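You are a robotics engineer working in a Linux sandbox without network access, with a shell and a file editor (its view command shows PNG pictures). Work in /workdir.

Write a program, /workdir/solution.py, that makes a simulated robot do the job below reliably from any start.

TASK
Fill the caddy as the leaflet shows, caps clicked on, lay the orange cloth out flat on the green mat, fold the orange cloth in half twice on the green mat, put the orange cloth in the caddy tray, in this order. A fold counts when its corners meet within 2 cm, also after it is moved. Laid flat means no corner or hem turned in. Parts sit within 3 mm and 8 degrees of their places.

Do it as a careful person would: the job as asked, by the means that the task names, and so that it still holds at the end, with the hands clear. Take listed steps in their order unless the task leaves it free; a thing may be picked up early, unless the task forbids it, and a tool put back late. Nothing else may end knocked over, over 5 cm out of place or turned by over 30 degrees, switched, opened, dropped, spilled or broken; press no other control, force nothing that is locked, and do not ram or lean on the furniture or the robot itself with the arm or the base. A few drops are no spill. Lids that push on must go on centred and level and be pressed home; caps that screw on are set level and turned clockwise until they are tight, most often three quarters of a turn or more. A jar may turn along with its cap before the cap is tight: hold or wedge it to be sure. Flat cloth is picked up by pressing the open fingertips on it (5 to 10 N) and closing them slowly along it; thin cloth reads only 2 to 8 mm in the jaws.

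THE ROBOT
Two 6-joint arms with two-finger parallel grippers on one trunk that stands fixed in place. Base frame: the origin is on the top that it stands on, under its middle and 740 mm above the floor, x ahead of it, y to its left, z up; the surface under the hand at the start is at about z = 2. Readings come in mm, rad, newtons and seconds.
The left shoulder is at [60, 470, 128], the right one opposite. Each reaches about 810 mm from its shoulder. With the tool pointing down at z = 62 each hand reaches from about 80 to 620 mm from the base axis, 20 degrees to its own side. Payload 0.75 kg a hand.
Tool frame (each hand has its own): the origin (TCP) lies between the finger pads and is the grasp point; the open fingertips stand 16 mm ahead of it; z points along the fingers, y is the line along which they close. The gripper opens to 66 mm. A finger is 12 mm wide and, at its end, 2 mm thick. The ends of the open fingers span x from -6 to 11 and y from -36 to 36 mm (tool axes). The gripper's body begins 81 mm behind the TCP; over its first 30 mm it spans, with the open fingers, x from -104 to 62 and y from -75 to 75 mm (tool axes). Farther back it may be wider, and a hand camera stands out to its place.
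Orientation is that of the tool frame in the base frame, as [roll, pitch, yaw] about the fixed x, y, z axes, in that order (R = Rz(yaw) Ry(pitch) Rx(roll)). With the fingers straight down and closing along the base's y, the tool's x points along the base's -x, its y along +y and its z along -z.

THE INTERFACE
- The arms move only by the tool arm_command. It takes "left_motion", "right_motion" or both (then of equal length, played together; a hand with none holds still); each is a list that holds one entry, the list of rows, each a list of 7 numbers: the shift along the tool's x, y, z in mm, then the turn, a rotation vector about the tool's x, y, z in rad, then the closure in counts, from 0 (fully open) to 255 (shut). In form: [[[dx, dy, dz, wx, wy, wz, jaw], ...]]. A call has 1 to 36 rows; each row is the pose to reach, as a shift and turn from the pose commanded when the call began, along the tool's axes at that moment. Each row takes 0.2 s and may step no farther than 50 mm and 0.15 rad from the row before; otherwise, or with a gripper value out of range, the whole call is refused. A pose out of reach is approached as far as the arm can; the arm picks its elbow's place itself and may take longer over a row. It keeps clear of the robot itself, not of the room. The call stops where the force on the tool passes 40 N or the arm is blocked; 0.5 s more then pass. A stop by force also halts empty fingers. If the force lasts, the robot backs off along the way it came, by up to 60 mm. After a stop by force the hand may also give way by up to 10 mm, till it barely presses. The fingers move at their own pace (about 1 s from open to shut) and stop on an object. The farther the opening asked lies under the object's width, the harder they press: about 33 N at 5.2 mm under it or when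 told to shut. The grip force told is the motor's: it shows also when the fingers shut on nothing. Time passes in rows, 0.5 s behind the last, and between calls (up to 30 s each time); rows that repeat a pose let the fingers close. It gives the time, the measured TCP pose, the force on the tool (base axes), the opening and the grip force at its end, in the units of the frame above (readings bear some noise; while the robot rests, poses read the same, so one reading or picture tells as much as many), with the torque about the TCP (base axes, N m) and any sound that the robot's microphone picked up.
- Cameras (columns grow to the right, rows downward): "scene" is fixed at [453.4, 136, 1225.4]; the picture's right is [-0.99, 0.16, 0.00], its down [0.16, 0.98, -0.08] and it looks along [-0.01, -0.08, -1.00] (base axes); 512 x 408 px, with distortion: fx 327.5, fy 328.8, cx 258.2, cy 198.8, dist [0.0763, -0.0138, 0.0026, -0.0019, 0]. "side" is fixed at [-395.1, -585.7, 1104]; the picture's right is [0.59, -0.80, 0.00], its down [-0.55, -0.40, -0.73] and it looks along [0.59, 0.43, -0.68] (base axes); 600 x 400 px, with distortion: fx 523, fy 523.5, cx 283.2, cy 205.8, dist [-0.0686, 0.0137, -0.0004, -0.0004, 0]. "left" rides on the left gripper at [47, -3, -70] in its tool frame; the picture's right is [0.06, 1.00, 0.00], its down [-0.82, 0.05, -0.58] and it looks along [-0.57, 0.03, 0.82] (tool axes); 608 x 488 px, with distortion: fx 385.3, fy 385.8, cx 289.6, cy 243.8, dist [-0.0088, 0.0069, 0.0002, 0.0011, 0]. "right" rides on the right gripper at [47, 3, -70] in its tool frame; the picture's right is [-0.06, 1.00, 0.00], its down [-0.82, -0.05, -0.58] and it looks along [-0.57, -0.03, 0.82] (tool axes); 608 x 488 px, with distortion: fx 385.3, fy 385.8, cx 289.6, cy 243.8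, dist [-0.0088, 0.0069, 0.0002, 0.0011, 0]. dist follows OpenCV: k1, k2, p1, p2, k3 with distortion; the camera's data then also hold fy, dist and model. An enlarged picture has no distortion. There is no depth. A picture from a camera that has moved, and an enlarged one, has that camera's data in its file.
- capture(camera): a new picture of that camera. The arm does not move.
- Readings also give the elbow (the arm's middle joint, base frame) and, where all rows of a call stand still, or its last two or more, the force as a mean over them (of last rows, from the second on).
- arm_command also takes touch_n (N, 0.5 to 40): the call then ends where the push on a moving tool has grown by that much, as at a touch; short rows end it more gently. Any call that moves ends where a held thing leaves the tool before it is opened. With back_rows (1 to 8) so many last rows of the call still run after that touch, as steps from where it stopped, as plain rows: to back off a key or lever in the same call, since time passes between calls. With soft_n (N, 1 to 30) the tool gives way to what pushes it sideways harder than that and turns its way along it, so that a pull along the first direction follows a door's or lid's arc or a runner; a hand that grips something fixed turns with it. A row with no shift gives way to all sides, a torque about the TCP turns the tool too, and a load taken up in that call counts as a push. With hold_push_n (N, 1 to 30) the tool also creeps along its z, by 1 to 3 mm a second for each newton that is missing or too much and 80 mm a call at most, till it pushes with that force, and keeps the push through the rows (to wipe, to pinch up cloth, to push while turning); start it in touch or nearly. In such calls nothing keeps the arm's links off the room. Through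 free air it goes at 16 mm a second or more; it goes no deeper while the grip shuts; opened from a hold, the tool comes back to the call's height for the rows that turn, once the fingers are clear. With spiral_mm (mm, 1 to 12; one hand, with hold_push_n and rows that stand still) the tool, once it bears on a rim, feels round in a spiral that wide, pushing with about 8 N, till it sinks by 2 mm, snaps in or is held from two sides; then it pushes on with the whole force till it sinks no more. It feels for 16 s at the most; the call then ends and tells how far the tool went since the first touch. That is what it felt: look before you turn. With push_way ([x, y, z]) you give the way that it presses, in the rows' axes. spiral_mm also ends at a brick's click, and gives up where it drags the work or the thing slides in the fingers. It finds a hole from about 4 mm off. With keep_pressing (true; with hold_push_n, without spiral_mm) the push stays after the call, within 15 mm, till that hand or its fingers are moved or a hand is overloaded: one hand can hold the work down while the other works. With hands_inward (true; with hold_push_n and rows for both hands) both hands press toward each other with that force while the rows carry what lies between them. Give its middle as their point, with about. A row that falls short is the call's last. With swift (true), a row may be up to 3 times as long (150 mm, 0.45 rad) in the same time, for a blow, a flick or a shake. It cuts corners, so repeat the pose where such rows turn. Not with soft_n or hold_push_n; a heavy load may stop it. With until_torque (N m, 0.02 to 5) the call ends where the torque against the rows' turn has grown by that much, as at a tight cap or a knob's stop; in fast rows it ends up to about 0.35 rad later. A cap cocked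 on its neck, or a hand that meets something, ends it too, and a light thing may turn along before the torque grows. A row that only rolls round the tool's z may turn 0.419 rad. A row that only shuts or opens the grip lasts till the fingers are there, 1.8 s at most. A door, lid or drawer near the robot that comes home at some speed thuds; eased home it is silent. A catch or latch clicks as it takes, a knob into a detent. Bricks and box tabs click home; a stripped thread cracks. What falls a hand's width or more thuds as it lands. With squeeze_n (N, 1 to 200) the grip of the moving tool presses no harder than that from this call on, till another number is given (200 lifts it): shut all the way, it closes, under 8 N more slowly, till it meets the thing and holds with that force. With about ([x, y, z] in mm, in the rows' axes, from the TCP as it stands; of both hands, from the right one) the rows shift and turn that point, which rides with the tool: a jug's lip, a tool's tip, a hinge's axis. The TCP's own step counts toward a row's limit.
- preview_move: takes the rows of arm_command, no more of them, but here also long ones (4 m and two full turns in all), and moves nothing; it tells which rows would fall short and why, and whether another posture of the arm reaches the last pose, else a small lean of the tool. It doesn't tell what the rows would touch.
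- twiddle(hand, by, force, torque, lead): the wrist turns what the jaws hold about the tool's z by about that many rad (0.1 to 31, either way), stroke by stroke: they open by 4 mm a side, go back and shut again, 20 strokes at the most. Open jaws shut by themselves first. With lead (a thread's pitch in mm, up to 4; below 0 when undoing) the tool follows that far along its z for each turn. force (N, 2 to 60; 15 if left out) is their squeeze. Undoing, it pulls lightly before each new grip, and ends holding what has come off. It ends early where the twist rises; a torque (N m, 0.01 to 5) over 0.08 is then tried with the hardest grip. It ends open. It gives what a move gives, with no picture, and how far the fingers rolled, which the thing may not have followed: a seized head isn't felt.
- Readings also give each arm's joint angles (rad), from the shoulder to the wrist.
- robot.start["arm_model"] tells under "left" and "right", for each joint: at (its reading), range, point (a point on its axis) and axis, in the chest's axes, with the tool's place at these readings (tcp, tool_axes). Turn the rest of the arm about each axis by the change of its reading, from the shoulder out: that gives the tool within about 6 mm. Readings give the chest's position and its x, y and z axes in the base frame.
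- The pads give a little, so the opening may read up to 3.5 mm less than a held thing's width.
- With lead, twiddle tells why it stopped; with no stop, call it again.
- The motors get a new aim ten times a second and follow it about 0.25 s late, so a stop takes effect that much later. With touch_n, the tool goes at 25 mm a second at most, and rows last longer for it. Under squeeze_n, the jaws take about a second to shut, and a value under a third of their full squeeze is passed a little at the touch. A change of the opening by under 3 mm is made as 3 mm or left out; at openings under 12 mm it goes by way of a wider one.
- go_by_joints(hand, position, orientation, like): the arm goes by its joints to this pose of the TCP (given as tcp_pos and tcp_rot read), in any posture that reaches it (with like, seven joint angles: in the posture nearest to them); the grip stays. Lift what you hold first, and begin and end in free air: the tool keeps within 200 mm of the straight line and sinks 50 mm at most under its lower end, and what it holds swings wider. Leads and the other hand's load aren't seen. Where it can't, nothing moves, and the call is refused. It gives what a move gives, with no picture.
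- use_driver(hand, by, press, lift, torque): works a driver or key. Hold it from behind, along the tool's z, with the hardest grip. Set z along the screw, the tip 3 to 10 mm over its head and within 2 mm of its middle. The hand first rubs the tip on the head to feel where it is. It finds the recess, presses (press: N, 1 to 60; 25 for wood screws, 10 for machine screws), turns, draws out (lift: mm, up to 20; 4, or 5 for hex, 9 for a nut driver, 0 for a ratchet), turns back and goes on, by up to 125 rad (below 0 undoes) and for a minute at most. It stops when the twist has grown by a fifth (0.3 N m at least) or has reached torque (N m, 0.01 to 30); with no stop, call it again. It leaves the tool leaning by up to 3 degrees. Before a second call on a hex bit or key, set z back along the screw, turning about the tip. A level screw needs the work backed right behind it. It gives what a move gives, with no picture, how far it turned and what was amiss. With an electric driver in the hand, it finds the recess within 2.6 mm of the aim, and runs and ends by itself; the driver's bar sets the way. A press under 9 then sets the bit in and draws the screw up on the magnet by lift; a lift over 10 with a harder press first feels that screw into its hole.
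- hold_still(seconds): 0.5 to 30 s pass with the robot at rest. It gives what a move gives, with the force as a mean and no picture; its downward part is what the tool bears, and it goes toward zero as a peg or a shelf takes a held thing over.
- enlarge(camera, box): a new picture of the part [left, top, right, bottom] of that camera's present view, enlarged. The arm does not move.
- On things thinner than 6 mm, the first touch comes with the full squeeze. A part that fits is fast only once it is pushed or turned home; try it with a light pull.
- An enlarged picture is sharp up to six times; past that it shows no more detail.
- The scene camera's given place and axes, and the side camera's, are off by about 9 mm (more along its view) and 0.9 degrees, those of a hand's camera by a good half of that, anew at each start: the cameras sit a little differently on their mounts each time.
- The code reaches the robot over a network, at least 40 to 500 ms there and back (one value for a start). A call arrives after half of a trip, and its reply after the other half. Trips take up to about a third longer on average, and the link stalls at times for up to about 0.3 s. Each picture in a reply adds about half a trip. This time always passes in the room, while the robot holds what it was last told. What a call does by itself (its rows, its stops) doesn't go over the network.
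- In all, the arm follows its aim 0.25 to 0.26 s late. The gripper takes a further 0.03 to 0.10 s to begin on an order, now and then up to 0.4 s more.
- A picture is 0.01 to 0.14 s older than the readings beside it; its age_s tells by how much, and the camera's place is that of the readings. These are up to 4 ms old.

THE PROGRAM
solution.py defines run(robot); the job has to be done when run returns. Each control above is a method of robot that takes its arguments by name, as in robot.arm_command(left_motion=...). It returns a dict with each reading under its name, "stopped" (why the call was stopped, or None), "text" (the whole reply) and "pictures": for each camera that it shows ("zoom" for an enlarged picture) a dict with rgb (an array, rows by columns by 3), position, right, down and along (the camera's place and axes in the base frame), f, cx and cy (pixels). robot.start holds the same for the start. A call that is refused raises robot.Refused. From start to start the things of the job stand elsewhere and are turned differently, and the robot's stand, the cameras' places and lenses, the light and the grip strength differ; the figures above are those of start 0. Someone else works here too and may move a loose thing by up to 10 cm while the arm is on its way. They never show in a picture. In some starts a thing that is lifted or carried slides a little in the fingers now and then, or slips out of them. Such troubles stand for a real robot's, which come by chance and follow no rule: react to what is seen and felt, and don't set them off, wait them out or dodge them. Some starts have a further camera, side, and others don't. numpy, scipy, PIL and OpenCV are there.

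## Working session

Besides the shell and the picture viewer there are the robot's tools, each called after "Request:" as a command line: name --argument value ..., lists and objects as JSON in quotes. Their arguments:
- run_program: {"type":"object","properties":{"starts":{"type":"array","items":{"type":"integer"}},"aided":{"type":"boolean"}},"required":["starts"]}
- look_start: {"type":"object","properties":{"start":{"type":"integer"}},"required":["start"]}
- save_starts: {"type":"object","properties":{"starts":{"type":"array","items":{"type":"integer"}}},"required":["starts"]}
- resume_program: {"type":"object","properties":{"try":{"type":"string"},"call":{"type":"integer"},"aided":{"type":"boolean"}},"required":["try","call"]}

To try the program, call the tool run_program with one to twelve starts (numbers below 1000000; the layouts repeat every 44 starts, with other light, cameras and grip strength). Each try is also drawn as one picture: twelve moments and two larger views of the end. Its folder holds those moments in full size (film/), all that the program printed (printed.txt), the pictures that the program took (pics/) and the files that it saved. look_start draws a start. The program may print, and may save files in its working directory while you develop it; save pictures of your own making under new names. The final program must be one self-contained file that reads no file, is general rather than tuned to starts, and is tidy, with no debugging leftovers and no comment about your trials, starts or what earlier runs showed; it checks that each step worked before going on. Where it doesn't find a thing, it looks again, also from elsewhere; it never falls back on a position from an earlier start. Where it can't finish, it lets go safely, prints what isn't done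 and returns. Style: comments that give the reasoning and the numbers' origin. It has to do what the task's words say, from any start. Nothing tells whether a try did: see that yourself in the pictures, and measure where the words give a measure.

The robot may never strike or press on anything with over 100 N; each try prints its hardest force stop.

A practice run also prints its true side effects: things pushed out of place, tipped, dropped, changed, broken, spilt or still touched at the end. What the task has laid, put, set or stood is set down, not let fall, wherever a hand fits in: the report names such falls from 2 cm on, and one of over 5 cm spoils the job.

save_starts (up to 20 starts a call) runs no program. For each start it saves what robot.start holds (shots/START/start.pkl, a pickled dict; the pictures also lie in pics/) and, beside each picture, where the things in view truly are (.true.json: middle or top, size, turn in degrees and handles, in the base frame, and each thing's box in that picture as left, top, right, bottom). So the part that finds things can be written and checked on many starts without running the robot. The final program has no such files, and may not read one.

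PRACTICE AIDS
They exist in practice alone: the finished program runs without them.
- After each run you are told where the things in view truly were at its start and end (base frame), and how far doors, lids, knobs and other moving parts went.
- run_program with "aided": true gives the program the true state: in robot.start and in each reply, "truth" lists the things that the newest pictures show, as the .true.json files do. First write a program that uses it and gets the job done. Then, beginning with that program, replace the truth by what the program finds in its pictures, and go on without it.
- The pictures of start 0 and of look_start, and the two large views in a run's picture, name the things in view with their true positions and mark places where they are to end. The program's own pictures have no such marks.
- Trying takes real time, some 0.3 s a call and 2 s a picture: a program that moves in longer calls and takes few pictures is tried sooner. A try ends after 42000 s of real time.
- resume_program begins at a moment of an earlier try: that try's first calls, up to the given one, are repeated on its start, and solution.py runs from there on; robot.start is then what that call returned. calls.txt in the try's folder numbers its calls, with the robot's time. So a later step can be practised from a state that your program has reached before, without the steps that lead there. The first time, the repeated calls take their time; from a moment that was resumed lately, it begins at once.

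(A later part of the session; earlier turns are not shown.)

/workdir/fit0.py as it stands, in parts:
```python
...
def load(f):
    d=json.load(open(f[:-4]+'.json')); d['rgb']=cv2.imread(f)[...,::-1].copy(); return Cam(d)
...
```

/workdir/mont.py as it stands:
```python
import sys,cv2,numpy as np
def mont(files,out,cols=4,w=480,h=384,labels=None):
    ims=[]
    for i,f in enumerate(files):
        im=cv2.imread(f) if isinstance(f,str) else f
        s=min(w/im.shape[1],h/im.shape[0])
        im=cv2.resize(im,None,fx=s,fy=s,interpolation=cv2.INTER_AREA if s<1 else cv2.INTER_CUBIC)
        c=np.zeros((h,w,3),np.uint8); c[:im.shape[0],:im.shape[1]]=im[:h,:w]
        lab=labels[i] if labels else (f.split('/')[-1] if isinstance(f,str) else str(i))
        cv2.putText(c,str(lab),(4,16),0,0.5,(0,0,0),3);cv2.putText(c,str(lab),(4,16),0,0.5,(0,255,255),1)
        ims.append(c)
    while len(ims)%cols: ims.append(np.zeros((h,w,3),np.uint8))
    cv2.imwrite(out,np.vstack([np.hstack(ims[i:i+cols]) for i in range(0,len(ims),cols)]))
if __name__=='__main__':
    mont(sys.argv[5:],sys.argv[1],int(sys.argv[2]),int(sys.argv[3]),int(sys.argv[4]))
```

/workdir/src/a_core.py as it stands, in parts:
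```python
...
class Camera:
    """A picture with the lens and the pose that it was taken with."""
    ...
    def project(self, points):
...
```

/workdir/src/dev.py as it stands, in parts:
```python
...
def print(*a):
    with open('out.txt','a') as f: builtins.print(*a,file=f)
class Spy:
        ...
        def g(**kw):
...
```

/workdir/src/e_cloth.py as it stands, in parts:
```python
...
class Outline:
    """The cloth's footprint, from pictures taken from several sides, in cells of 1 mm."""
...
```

```bash
cd /workdir; for s in 0 1 2 3 4 5; do echo "== $s"; grep "VARIANT\|round\|PAIR\|SINGLE\|SETBACK\|Error\|refine\|end area\|TEXT" runs/012_start$s/out.txt | cut -c1-130 | sed 's/, /,/g; s/  */ /g' | tr '\n' '|' | sed 's/| CLOTH/\n/g'; echo; done; grep -A14 Traceback runs/012_start0/out.txt | tail -8
```

```text
== 0
VARIANT {}
 round 0 area 17843 [[326,-400,1],[401,-456,1],[367,-457,14],[313,-248,1]] 0.24 66.0| SINGLE [ 314. -250. 3.]| refine [-0.2 0.1 0. ]
 round 1 area 28429 [[355,-127,8],[206,-129,6],[377,-109,3],[300,122,17]] 0.41 33.0| PAIR [304. 120. 3.] [ 206. -130. 3.] adj False D 268.5218799278748 score 354.70157158075716| refine [-1.3 0.3 0. ]| refine [2.3 0.2 0. ]
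 round 2 area 31722 [[437,-28,3],[273,-176,3],[414,-26,5],[225,135,10]] 0.45 31.0| PAIR [ 274. -173. 3.] [436. -25. 3.] adj True D 219.42652528807906 score 388.8715109050123| refine [-0.1 -2. 0. ]| refine [-2.2 -1. 0. ]
 round 3 area 45509 [[490,110,10],[466,-105,3],[296,11,3],[219,84,5]] 0.61 33.0| PAIR [482. 106. 3.] [221. 81. 3.] adj False D 262.1945842308723 score 318.8482561601936| refine [6. 1.8 0. ]| refine [-0.4 1. 0. ]| SETBACK the pinch missed the cloth| print(' SETBACK',e); rig.stay({a:0 for a in rig.arms}); rig.go_home(rig.arms); around=at_height(o.middle,3)| raise Setback("the %s hand cannot reach %s" % (arm.name,pose[0].round()))|
== 1
VARIANT {}
 round 0 area 14938 [[272,-413,1],[357,-467,1],[292,-456,14],[291,-295,1]] 0.2 63.0| SINGLE [ 355. -464. 3.]| refine [ 1.5 -1. 0. ]
 round 1 area 29926 [[387,-87,11],[344,97,3],[400,-77,3],[297,-160,7]] 0.42 33.0| PAIR [398. -74. 3.] [355. 130. 3.] adj False D 208.48261318392957 score 298.7164949070953| refine [-4.3 5. 0. ]| refine [ 0.3 -0.8 0. ]
 round 2 area 43907 [[476,-107,5],[462,75,10],[318,105,3],[211,-37,3]] 0.6 33.0| PAIR [ 475. -107. 3.] [212. -36. 3.] adj True D 272.41512439657237 score 406.0128278977613| refine [0.9 0.6 0. ]| refine [-2.2 1.9 0. ]| SETBACK the pinch missed the cloth| print(' SETBACK',e); rig.stay({a:0 for a in rig.arms}); rig.go_home(rig.arms); around=at_height(o.middle,3)| raise Setback("the %s hand cannot reach %s" % (arm.name,pose[0].round()))|
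== 2
VARIANT {}
 round 0 area 14354 [[259,-413,1],[329,-472,1],[271,-442,45],[325,-277,1]] 0.22 52.0| SINGLE [ 326. -279. 3.]| refine [3.8 5. 0. ]
 round 1 area 32989 [[327,-111,8],[335,-222,3],[379,-121,3],[354,111,17]] 0.45 30.0| SINGLE [ 335. -219. 3.]| refine [1. 0.2 0. ]| SETBACK the pinch missed the cloth
 round 2 area 32390 [[320,-117,8],[313,-228,3],[379,-121,3],[355,110,15]] 0.45 31.0| SINGLE [ 312. -225. 3.]| refine [0.8 0.1 0. ]
 round 3 area 39318 [[373,-96,3],[338,126,29],[389,-83,3],[288,-205,18]] 0.54 31.0| SINGLE [343. 133. 3.]| refine [-7.5 10.8 0. ]
 round 4 area 38002 [[367,-97,4],[333,147,19],[394,-91,4],[235,-193,20]] 0.52 30.0| SINGLE [339. 147. 3.]| SETBACK the cloth is not where it was| w.trail(rig.right,o,V[k]); around=w.spot-60*Y| print(' SETBACK',e); rig.stay({a:0 for a in rig.arms}); rig.go_home(rig.arms); around=at_height(o.middle,3)| raise Setback("the %s hand cannot reach %s" % (arm.name,pose[0].round()))|
== 3
VARIANT {'hold_push_n': 3}
 round 0 area 17804 [[316,-405,1],[360,-500,4],[307,-453,12],[401,-298,1]] 0.24 47.0| SINGLE [ 365. -500. 3.]| refine [-2.6 0. 0. ]| SETBACK the pinch missed the cloth
 round 1 area 18261 [[315,-397,1],[334,-499,1],[292,-445,8],[404,-296,1]] 0.25 43.0| SINGLE [ 333. -499. 3.]| refine [2.3 0.9 0. ]| TEXT | SETBACK a move was stopped: stopped in row 4 (right hand): the held thing left the tool; the commanded pose is now the measured 
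 round 2 area 18484 [[315,-396,1],[343,-503,11],[293,-447,7],[404,-297,1]] 0.25 42.0| SINGLE [ 403. -296. 3.]| refine [-0.8 5.8 0. ]
 round 3 area 28054 [[239,-95,3],[435,-188,5],[392,-49,3],[372,116,3]] 0.38 39.0| PAIR [242. -93. 3.] [370. 118. 3.] adj True D 246.78938388836744 score 395.8059112883438| refine [ 0. -1.6 0. ]| refine [-1. -0.8 0. ]
 round 4 area 55118 [[238,-127,9],[471,-129,3],[454,141,3],[262,119,15]] 0.75 37.0| PAIR [ 472. -129. 3.] [454. 140. 3.] adj True D 269.60155785900054 score 414.62531868020824| refine [-1.1 -0.6 0. ]| refine [-2.4 2. 0. ]
 round 5 area 66956 [[242,-155,6],[506,-130,11],[497,125,8],[245,109,33]] 0.89 33.0| PAIR [ 515. -134. 3.] [501. 130. 3.] adj False D 264.3709515056448 score 341.34908976681567| refine [-4. -4.2 0. ]| refine [-7.7 3.9 0. ]
 end area 68040 [[221,-148,5],[488,-135,10],[486,117,5],[232,118,32]] 0.9 32.0|
== 4
VARIANT {'hold_push_n': 3}
 round 0 area 17375 [[268,-416,1],[357,-465,1],[299,-464,33],[282,-298,1]] 0.21 52.0| SINGLE [ 283. -299. 3.]| refine [-1.5 0. 0. ]| SETBACK the pinch missed the cloth
 round 1 area 19339 [[268,-416,1],[357,-465,1],[299,-462,34],[273,-287,1]] 0.22 46.0| SINGLE [ 273. -289. 3.]| refine [-0.7 0.2 0. ]| SETBACK the pinch missed the cloth
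 round 2 area 19479 [[268,-416,1],[357,-464,1],[296,-460,34],[263,-274,1]] 0.23 44.0| SINGLE [ 261. -275. 3.]| refine [ 2. -0.2 0. ]
 round 3 area 35334 [[394,-102,4],[261,-183,3],[401,-102,3],[362,135,3]] 0.49 49.0| PAIR [ 450. -114. 3.] [364. 131. 3.] adj False D 259.65554105391243 score 289.52509513765614| refine [-1.4 1.8 0. ]| refine [-4.8 -8.3 0. ]
 round 4 area 50423 [[242,112,3],[300,-156,3],[454,-94,25],[499,94,3]] 0.67 44.0| PAIR [ 301. -153. 3.] [243. 110. 3.] adj True D 269.31951284673005 score 420.0970728714785| refine [0.7 1.3 0. ]| refine [-0.1 -0.6 0. ]
 round 5 area 70556 [[246,133,8],[240,-126,8],[510,-134,3],[506,141,3]] 0.93 19.0| PAIR [249. 131. 3.] [ 242. -123. 3.] adj True D 254.09643838511394 score 466.46099568870056| refine [0.1 0.4 0. ]| refine [-1.5 -1.5 0. ]
 end area 69491 [[236,121,10],[232,-142,6],[493,-152,3],[495,123,3]] 0.92 21.0|
== 5
VARIANT {'hold_push_n': 3}
 round 0 area 14208 [[362,-381,1],[416,-467,1],[368,-422,32],[435,-291,1]] 0.2 53.0| SINGLE [ 413. -467. 3.]| refine [3.6 0.8 0. ]
 round 1 area 38595 [[256,-122,3],[333,127,15],[315,-107,6],[471,-204,11]] 0.5 33.0| SINGLE [ 479. -220. 3.]| refine [-9.2 20. 0. ]
 round 2 area 31970 [[385,-83,8],[252,-183,3],[396,-91,27],[347,121,24]] 0.44 31.0| PAIR [300. 118. 3.] [ 252. -181. 3.] adj False D 302.82833420933383 score 218.34693482900923| refine [5.3 7.8 0. ]| refine [0.3 0.1 0. ]
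 round 3 area 36415 [[393,19,3],[231,-151,15],[429,13,7],[260,148,5]] 0.49 29.0| PAIR [429. 16. 3.] [254. 151. 3.] adj True D 221.02036105300343 score 374.8389556874041| refine [-0.9 -1.9 0. ]| refine [-0.1 -1. 0. ]
 round 4 area 56502 [[242,50,4],[248,-119,3],[468,-113,3],[495,106,15]] 0.74 28.0| PAIR [ 248. -117. 3.] [232. 96. 3.] adj False D 213.60009363293827 score 314.10384574417066| refine [0.5 1.2 0. ]| refine [0. 0.3 0. ]
 round 5 area 58016 [[242,53,3],[219,-109,17],[466,-131,8],[480,91,17]] 0.77 26.0| PAIR [ 468. -129. 3.] [ 228. -106. 3.] adj False D 241.09956449566639 score 309.09501782316005| refine [-6.2 0.2 0. ]| refine [-4.1 -0.4 0. ]| TEXT | SETBACK a move was stopped: stopped in row 2 (right hand): the force on the tool passed its limit at 50 N (the readings are from| rig.move({arm: [(place - 5 * axes[:,2],axes)] for arm,(place,axes) in grounds.items()},speed=100,free=False)| print(' SETBACK',e); rig.stay({a:0 for a in rig.arms}); rig.go_home(rig.arms); around=at_height(o.middle,3)| raise Setback("the %s hand cannot reach %s" % (arm.name,pose[0].round()))|
  File "solution.py", line 802, in go_home
    self.move({arm: [(at_height(arm.pose[0], max(arm.pose[0][2], 240)), arm.pose[1])] for arm in arms})
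    ~~~~~~~~~^^^^^^^^^^^^^^^^^^^^^^^^^^^^^^^^^^^^^^^^^^^^^^^^^^^^^^^^^^^^^^^^^^^^^^^^^^^^^^^^^^^^^^^^^^
  File "solution.py", line 678, in move
    plans = {arm: self.rows_for(arm, poses[arm] + poses[arm][-1:] * rest) for arm in paths}
                  ~~~~~~~~~~~~~^^^^^^^^^^^^^^^^^^^^^^^^^^^^^^^^^^^^^^^^^^
  File "solution.py", line 660, in rows_for
    raise Setback("the %s hand cannot reach %s" % (arm.name, pose[0].round()))
```

```bash
cd /workdir && cat > plan.py <<'E'
# plan.py RUNPREFIX starts... : plan views of saved outlines (o*.pkl) with true corners -> v/a.png
from off import *
from mont import mont
def cams_of(d):
    out=[]
    for c in d['cams']:
        k=Camera.__new__(Camera); k.__dict__.update(c); out.append(k)
    return out
def ortho(cam,mid,half=215,cell=1.,z=3):
    n=int(2*half/cell); g=np.indices((n,n))*cell; P=np.stack([mid[0]+half-g[0],mid[1]+half-g[1],np.full((n,n),z)],-1); u=cam.project(P).astype(np.float32)
    return cv2.remap(cam.rgb[...,::-1],u[...,0],u[...,1],cv2.INTER_LINEAR),(lambda p:(int((mid[1]+half-p[1])/cell),int((mid[0]+half-p[0])/cell)))
def show(f,half=215):
    d=pickle.load(open(f,'rb')); cams=cams_of(d); o=Outline(cams,d['around']); mid=(o.rim.max(0)+o.rim.min(0))/2
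    k=int(np.argmax([(c&o.mask).sum() for c in o.covered])); im,px=ortho(cams[k],mid,half)
    for p in o.rim[::5]: cv2.circle(im,px(p),0,(255,255,255))
    for i,c in enumerate(d['C']): cv2.circle(im,px(c),4,(255,0,0),1); cv2.putText(im,str(i),px(c+[4,-4,0]),0,.5,(255,0,0),2)
    for a,b in d['marks']: cv2.circle(im,px(a),9,(0,0,255),2)
    return im
if __name__=='__main__':
    ims=[];lab=[]; cols=int(os.environ.get('COLS',6)); skip=int(os.environ.get('SKIP',1))
    for s in sys.argv[2:]:
        fs=sorted(glob.glob(f'runs/{sys.argv[1]}_start{s}/o*.pkl'))[skip:skip+cols]
        ims+=[show(f) for f in fs]+[np.zeros((9,9,3),np.uint8)]*(cols-len(fs)); lab+=[f'{s} {f[-7:-4]}' for f in fs]+['']*(cols-len(fs))
    w=int(os.environ.get('W',270)); mont(ims,'v/a.png',cols,w,w,lab)
E
export OMP_NUM_THREADS=1; python3 plan.py 012 0 1 2 3 4 5
```

```text
(no output)
```

View /workdir/v/a.png

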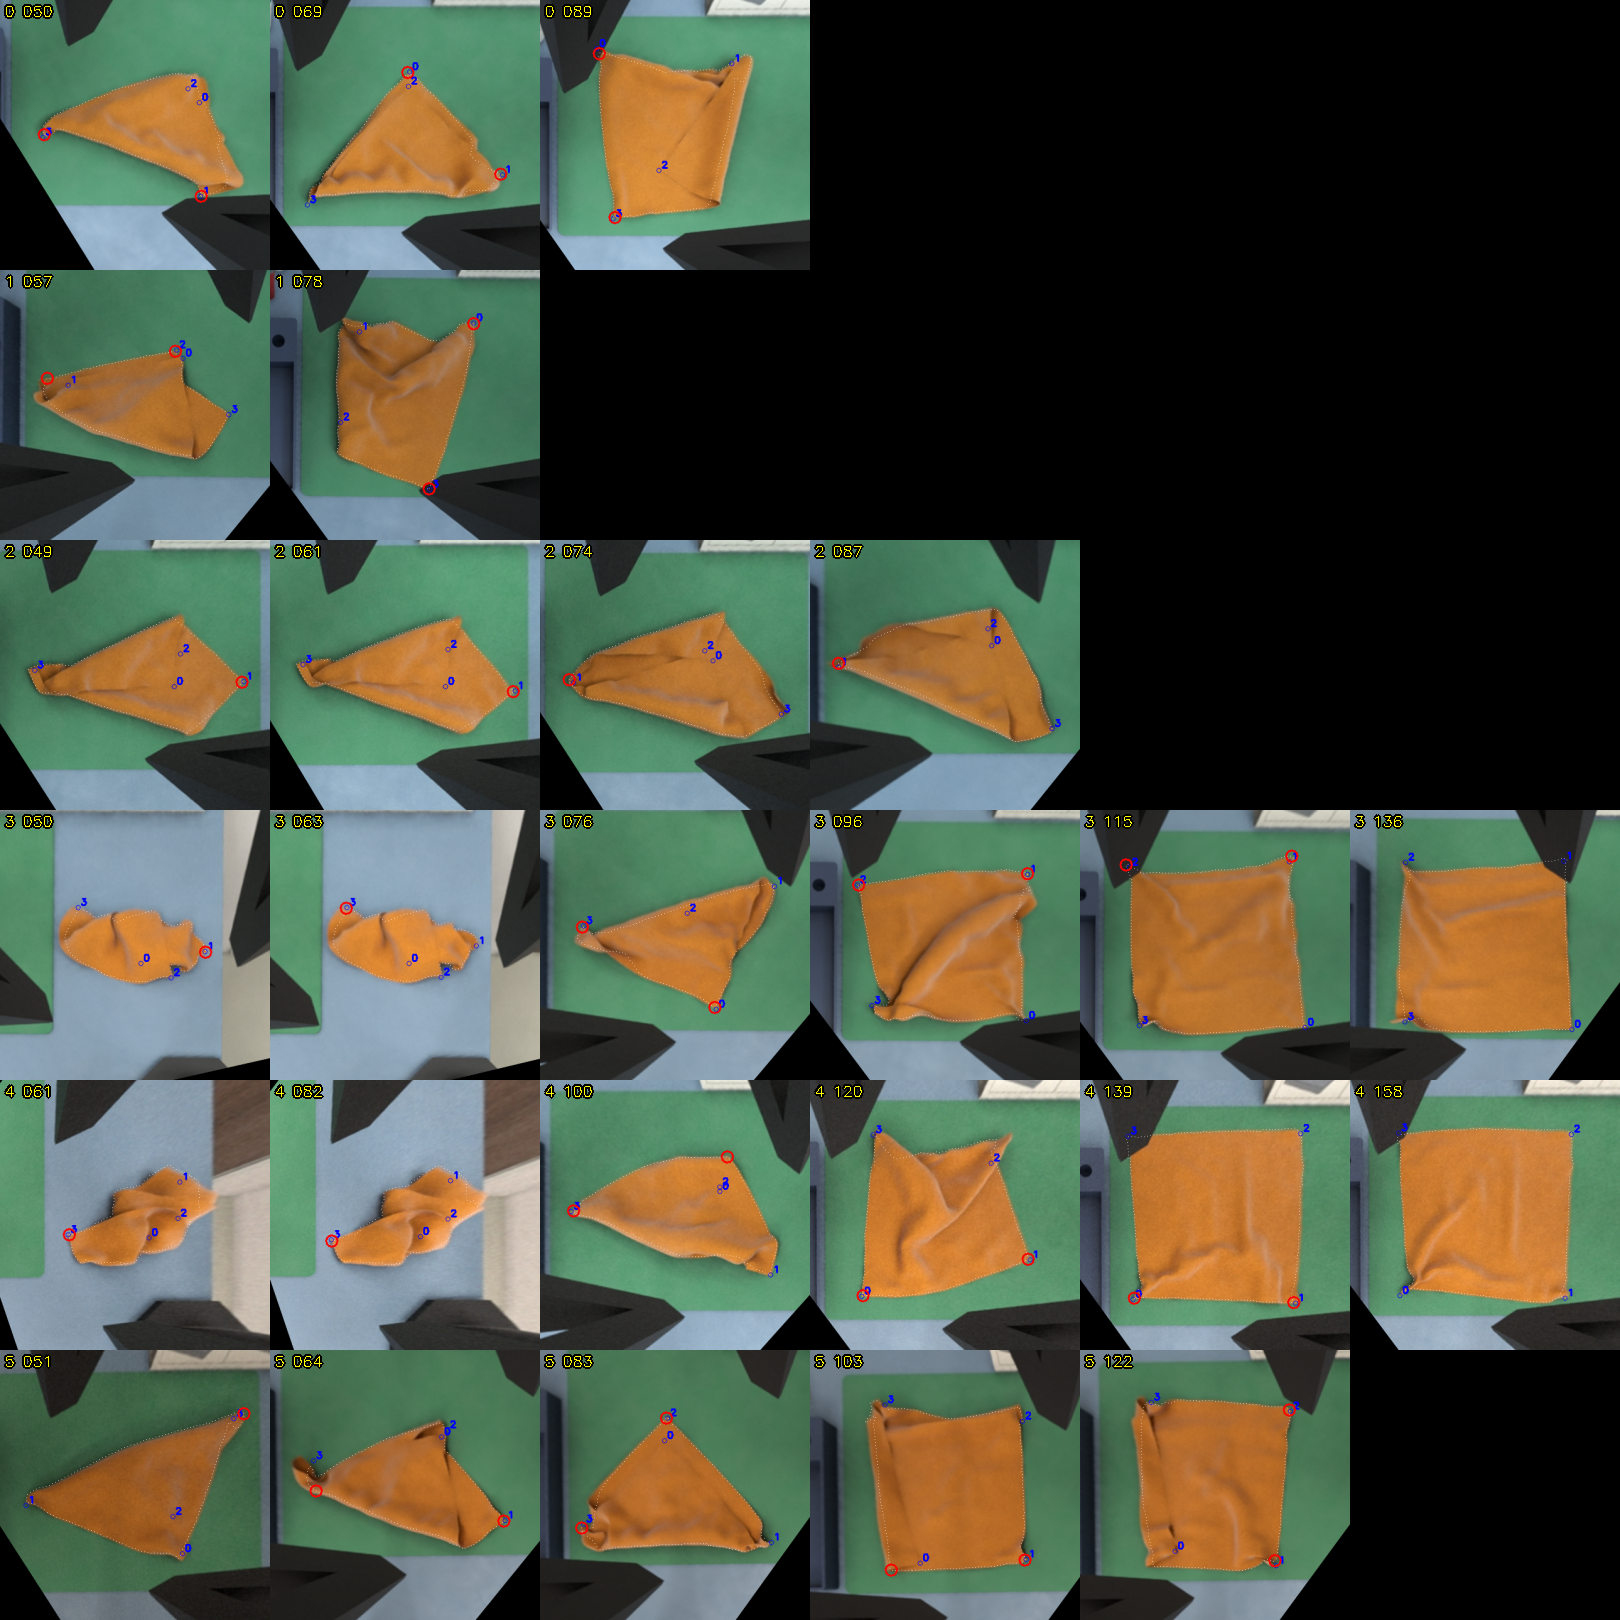

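```bash
cd /workdir && for s in 0 1 2 4; do echo "== $s"; grep -B7 "missed" runs/012_start$s/out.txt | grep -v "round\|refine\|  V\|print\|PAIR" | cut -c1-135 | sed 's/, /,/g; s/  */ /g' | head -7; done; echo == 5; grep -B7 "TEXT" runs/012_start5/out.txt | cut -c1-150| sed 's/, /,/g; s/  */ /g'; echo widths; for s in 0 1 2 3 4 5; do grep "jaw=255.*hold_push" runs/012_start$s/out.txt | sed 's/.*wd=\([0-9.]*\).*/\1/' | tr '\n' ' '; echo; done
python3 - <<'E'
import glob,sys,pickle
sys.path.insert(0,'/workdir')
from mont import mont
import cv2
fs=[]
for s,sl in ((0,slice(-2,None)),(1,slice(-2,None)),(4,slice(-7,-2))):
    z=[f for f in sorted(glob.glob(f'/workdir/runs/012_start{s}/pics/*.png')) if '000_' not in f]; fs+=z[sl]
print([f[-26:] for f in fs])
mont([cv2.imread(f)[:330,100:510] if 'zoom' not in f else cv2.imread(f) for f in fs],'/workdir/v/a.png',3,410,330,[f[-26:] for f in fs])
E
```

```text
== 0
 #95 t=152.5 w=916 r n=2 jaw=108 p=[239.7 73.7 32.8] err=[3.7 4.4 8.8] F=[-0.2,2.2,3.1] wd=37.8 
 #96 t=154.0 w=929 l n=4 jaw=108 p=[471.2 95.4 20.1] err=[-2.1 1.2 -3.9] F=[3.2,-3.2,8.3] wd=37.1 {'hold_push_n': 6}
 #96 t=154.0 w=929 r n=4 jaw=108 p=[239. 74.5 20.3] err=[ 2.9 5.2 -3.7] F=[0.8,0.8,2.0] wd=37.8 {'hold_push_n': 6}
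 CLOTH pressed [[490,110,10],[466,-105,3],[296,11,3],[219,84,3]] 0.61 33.0
 #97 t=155.9 w=958 l n=6 jaw=255 p=[472.2 95. 19.5] err= F=[11.1,-9.1,6.6] wd=1.6 {'hold_push_n': 6}
 #97 t=155.9 w=958 r n=6 jaw=255 p=[240.4 76.5 18.9] err= F=[-4.2,-11.6,8.7] wd=0.0 {'hold_push_n': 6}
 CLOTH shut [[483,105,4],[466,-105,3],[295,16,6],[228,95,4]] 0.56 34.0
== 1
 #84 t=134.4 w=687 r n=2 jaw=108 p=[460.8 -91.9 24.3] err=[ 2.1 -1. 0.3] F=[1.0,0.4,1.9] wd=38.0 
 #85 t=135.8 w=702 l n=4 jaw=108 p=[232.6 -27.8 20. ] err=[ 1.5 -0.7 -4. ] F=[0.4,-0.8,12.6] wd=38.3 {'hold_push_n': 6}
 #85 t=135.8 w=702 r n=4 jaw=108 p=[461.5 -91.8 18.9] err=[ 2.8 -0.8 -5.1] F=[1.6,1.3,10.9] wd=38.6 {'hold_push_n': 6}
 CLOTH pressed [[475,-108,7],[462,75,10],[318,105,3],[211,-37,3]] 0.6 33.0
 #86 t=137.6 w=731 l n=6 jaw=255 p=[234.7 -30.6 19.4] err= F=[-4.6,9.8,8.5] wd=0.0 {'hold_push_n': 6}
 #86 t=137.6 w=731 r n=6 jaw=255 p=[457.8 -92.8 18.7] err= F=[6.7,2.8,8.6] wd=1.9 {'hold_push_n': 6}
 CLOTH shut [[466,-104,21],[462,75,10],[318,105,4],[212,-43,3]] 0.54 33.0
== 2
 #52 t=94.9 w=391 r n=2 jaw=108 p=[ 336. -198.2 64.7] err=[-0. 0.6 0.7] F=[-1.1,-0.1,2.2] wd=37.8 
 #53 t=96.1 w=395 r n=2 jaw=108 p=[ 335. -197.7 24.3] err=[-0.9 1.1 0.3] F=[0.5,0.5,2.0] wd=37.8 
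 #54 t=97.7 w=407 r n=4 jaw=108 p=[ 336.1 -197.3 20.1] err=[ 0.1 1.6 -3.9] F=[-2.4,-2.3,15.9] wd=37.6 {'hold_push_n': 6}
 CLOTH pressed [[327,-111,8],[335,-221,3],[379,-121,3],[354,111,17]] 0.45 30.0
 #55 t=101.2 w=452 r n=6 jaw=255 p=[ 337.4 -197.1 20.1] err= F=[0.3,0.8,7.4] wd=0.0 {'hold_push_n': 6}
 CLOTH shut [[326,-115,10],[340,-223,3],[379,-122,3],[352,110,19]] 0.43 30.0
 SETBACK the pinch missed the cloth
== 4
 #48 t=99.3 w=292 r n=2 jaw=108 p=[ 274.1 -309.4 65.3] err=[0. 1.4 1.3] F=[0.0,-1.0,1.7] wd=38.0 
 #49 t=100.6 w=296 r n=2 jaw=108 p=[ 272.7 -310.7 25.9] err=[-1.4 0.1 1.9] F=[-0.2,0.5,2.3] wd=38.0 
 #50 t=102.3 w=307 r n=4 jaw=108 p=[ 273.8 -309.9 18.6] err=[-0.3 0.9 -5.4] F=[-2.4,-2.3,14.2] wd=38.0 {'hold_push_n': 6}
 CLOTH pressed [[268,-416,1],[357,-465,1],[299,-464,33],[281,-297,1]] 0.21 49.0
 #51 t=105.2 w=338 r n=6 jaw=255 p=[ 273.6 -309.7 18.6] err= F=[0.0,0.7,6.3] wd=0.0 {'hold_push_n': 6}
 CLOTH shut [[268,-416,1],[357,-465,1],[300,-463,34],[283,-292,1]] 0.2 48.0
 SETBACK the pinch missed the cloth
== 5
 #124 t=207.9 w=1508 r n=4 jaw=0 p=[ 461.3 -123.2 101.6] err=[ 5.1 -10.4 -27.4] F=[-8.4,-6.9,-1.7] wd=66.0 
 refine [-6.2 0.2 0. ]
 refine [-4.1 -0.4 0. ]
 #127 t=209.8 w=1519 l n=3 jaw=108 p=[232.7 -91.9 60.8] err=[-5.5 -2.4 -2.3] F=[-5.9,14.1,-1.9] wd=38.0 
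 #127 t=209.8 w=1519 r n=3 jaw=108 p=[ 443. -135.3 21.2] err=[ -9.1 -22. -42.8] F=[2.7,1.5,11.8] wd=37.3 
 #128 t=211.2 w=1532 l n=2 jaw=108 p=[232.2 -81.9 19.7] err=[-6. 7.6 -3.7] F=[1.4,-4.2,2.2] wd=38.0 
 #128 t=211.2 w=1532 r n=2 jaw=108 p=[ 446.3 -132.7 20.1] err=[ -5.8 -19.4 -3.9] F=[-2.5,-1.8,1.0] wd=37.6 
 TEXT 
widths
1.4 1.3 6.7 1.6 1.8 1.6 0.0 
1.6 2.0 1.4 0.0 1.9 
1.8 0.0 1.7 1.8 
0.0 9.0 1.9 1.9 1.6 1.9 1.6 1.6 1.6 
0.0 0.0 1.1 1.5 8.7 1.7 1.5 1.7 1.5 
1.7 8.2 4.0 2.0 3.3 2.0 7.9 2.3 
['2_start0/pics/119_left.png', '_start0/pics/120_right.png', '2_start1/pics/107_left.png', '_start1/pics/108_right.png', '2_start4/pics/180_left.png', '_start4/pics/181_right.png', '2_start4/pics/183_zoom.png', '2_start4/pics/185_left.png', '_start4/pics/186_right.png']
```

View /workdir/v/a.png

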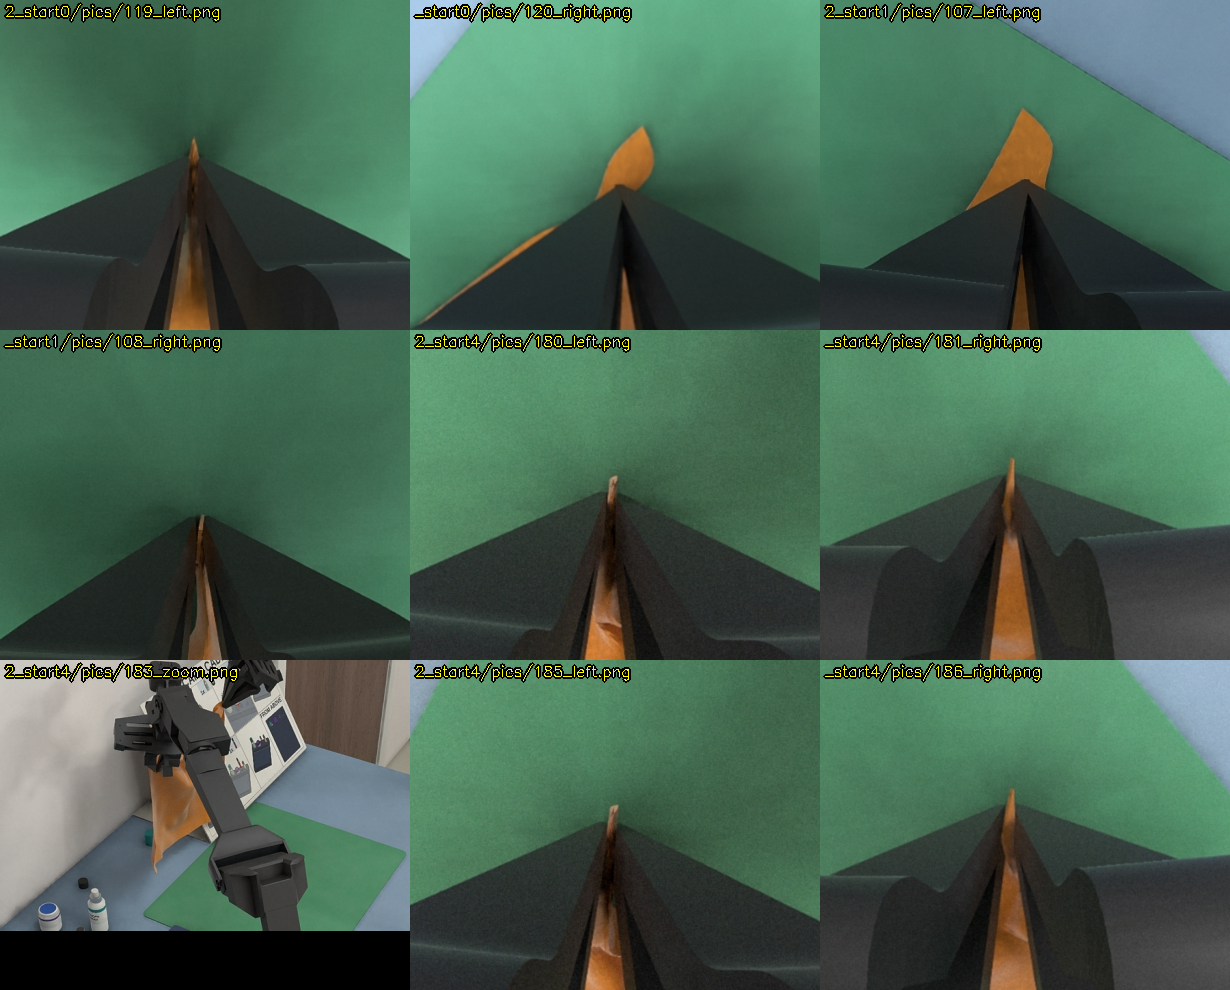

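```bash
cd /workdir && grep "^  #" runs/012_start5/out.txt | grep -v sight | tail -22 | head -16 | cut -c1-135 | sed 's/, /,/g; s/  */ /g'; python3 - <<'E'
import pickle
L=pickle.load(open('/workdir/runs/012_start5/log.pkl','rb'))
for i in range(110,128):
    l=L[i]
    if l['call']=='arm_command': print(i+1,l['right_joint angles'],len(l['kw'].get('right_motion',[[]])[0]))
E
```

```text
 #110 t=184.6 w=1305 l n=6 jaw=255 p=[251.3 81.3 19.4] err= F=[-4.0,12.2,8.5] wd=7.9 {'hold_push_n': 6}
 #110 t=184.6 w=1305 r n=6 jaw=255 p=[258. -99. 19.6] err= F=[-7.1,-15.5,10.1] wd=2.3 {'hold_push_n': 6}
 #113 t=190.4 w=1386 l n=23 jaw=255 p=[526. 89.6 289.5] err=[ 1.9 -1.7 -8.1] F=[-8.1,5.1,-2.7] wd=2.0 
 #113 t=190.4 w=1386 r n=23 jaw=255 p=[532.9 -92.3 324.5] err=[ 7. -5.3 27. ] F=[-9.2,-7.8,-6.0] wd=2.3 
 #115 t=195.2 w=1447 l n=19 jaw=255 p=[242.2 78.7 30.9] err=[ 0.1 -2.6 6.9] F=[3.8,-7.0,-2.0] wd=2.3 
 #115 t=195.2 w=1447 r n=19 jaw=255 p=[225.2 -97.9 26.6] err=[-18.6 -13.7 2.6] F=[3.1,6.9,-1.3] wd=2.3 
 #118 t=197.7 w=1474 l n=6 jaw=85 p=[239.9 81.7 26.9] err=[-2.2 0.5 2.9] F=[1.0,-4.6,0.5] wd=44.2 {'hold_push_n': 3}
 #118 t=197.7 w=1474 r n=6 jaw=85 p=[ 223.1 -102.6 19.4] err=[-20.7 -18.4 -4.6] F=[2.3,6.0,-0.9] wd=44.6 {'hold_push_n': 3}
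 #119 t=199.8 w=1482 l n=7 jaw=85 p=[249.9 80.5 145.7] err=[ 7.8 -0.7 6.7] F=[0.7,1.5,-3.3] wd=44.2 
 #119 t=199.8 w=1482 r n=7 jaw=85 p=[236.2 -82. 162.9] err=[-7.6 2.1 23.9] F=[0.2,-0.8,-2.5] wd=44.6 
 #120 t=201.5 w=1486 l n=5 jaw=0 p=[236.2 162.2 333.2] err=[-1.5 -2.7 2.3] F=[-0.6,-0.1,-3.2] wd=66.0 
 #120 t=201.5 w=1486 r n=5 jaw=0 p=[ 236.3 -166. 335.1] err=[-1.4 -0.9 4.1] F=[-1.1,-0.8,-3.7] wd=66.0 
 #123 t=206.4 w=1504 l n=13 jaw=0 p=[241.1 -42.1 183. ] err=[-0.1 46.8 54.6] F=[1.1,0.9,1.2] wd=66.0 
 #123 t=206.4 w=1504 r n=13 jaw=0 p=[ 412.5 -112.2 161.2] err=[-43.7 0.7 32.2] F=[-7.3,-6.7,-2.1] wd=66.0 
 #124 t=207.9 w=1508 l n=4 jaw=0 p=[227.1 -89.5 123.8] err=[-14.1 -0.6 -4.6] F=[-3.2,12.6,-2.3] wd=66.0 
 #124 t=207.9 w=1508 r n=4 jaw=0 p=[ 461.3 -123.2 101.6] err=[ 5.1 -10.4 -27.4] F=[-8.4,-6.9,-1.7] wd=66.0 
113 [0.689, 0.529, 0.0, 0.648, -0.079, 1.264, -0.295] 23
115 [1.157, 0.374, 0.0, 1.77, -0.07, 1.052, 0.113] 19
118 [1.157, 0.367, 0.0, 1.81, -0.07, 1.009, 0.113] 6
119 [1.148, 0.243, 0.0, 1.482, -0.066, 1.412, 0.119] 7
120 [1.063, 0.059, 0.0, 1.145, -0.087, 1.95, -0.002] 5
123 [0.819, 0.562, 0.0, 0.984, -0.112, 1.627, -1.15] 13
124 [0.74, 0.696, 0.0, 0.948, -0.117, 1.527, -1.504] 4
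127 [0.745, 0.724, 0.0, 1.173, -0.117, 1.34, -1.508] 3
128 [0.745, 0.709, 0.0, 1.203, -0.119, 1.283, -1.508] 2
```

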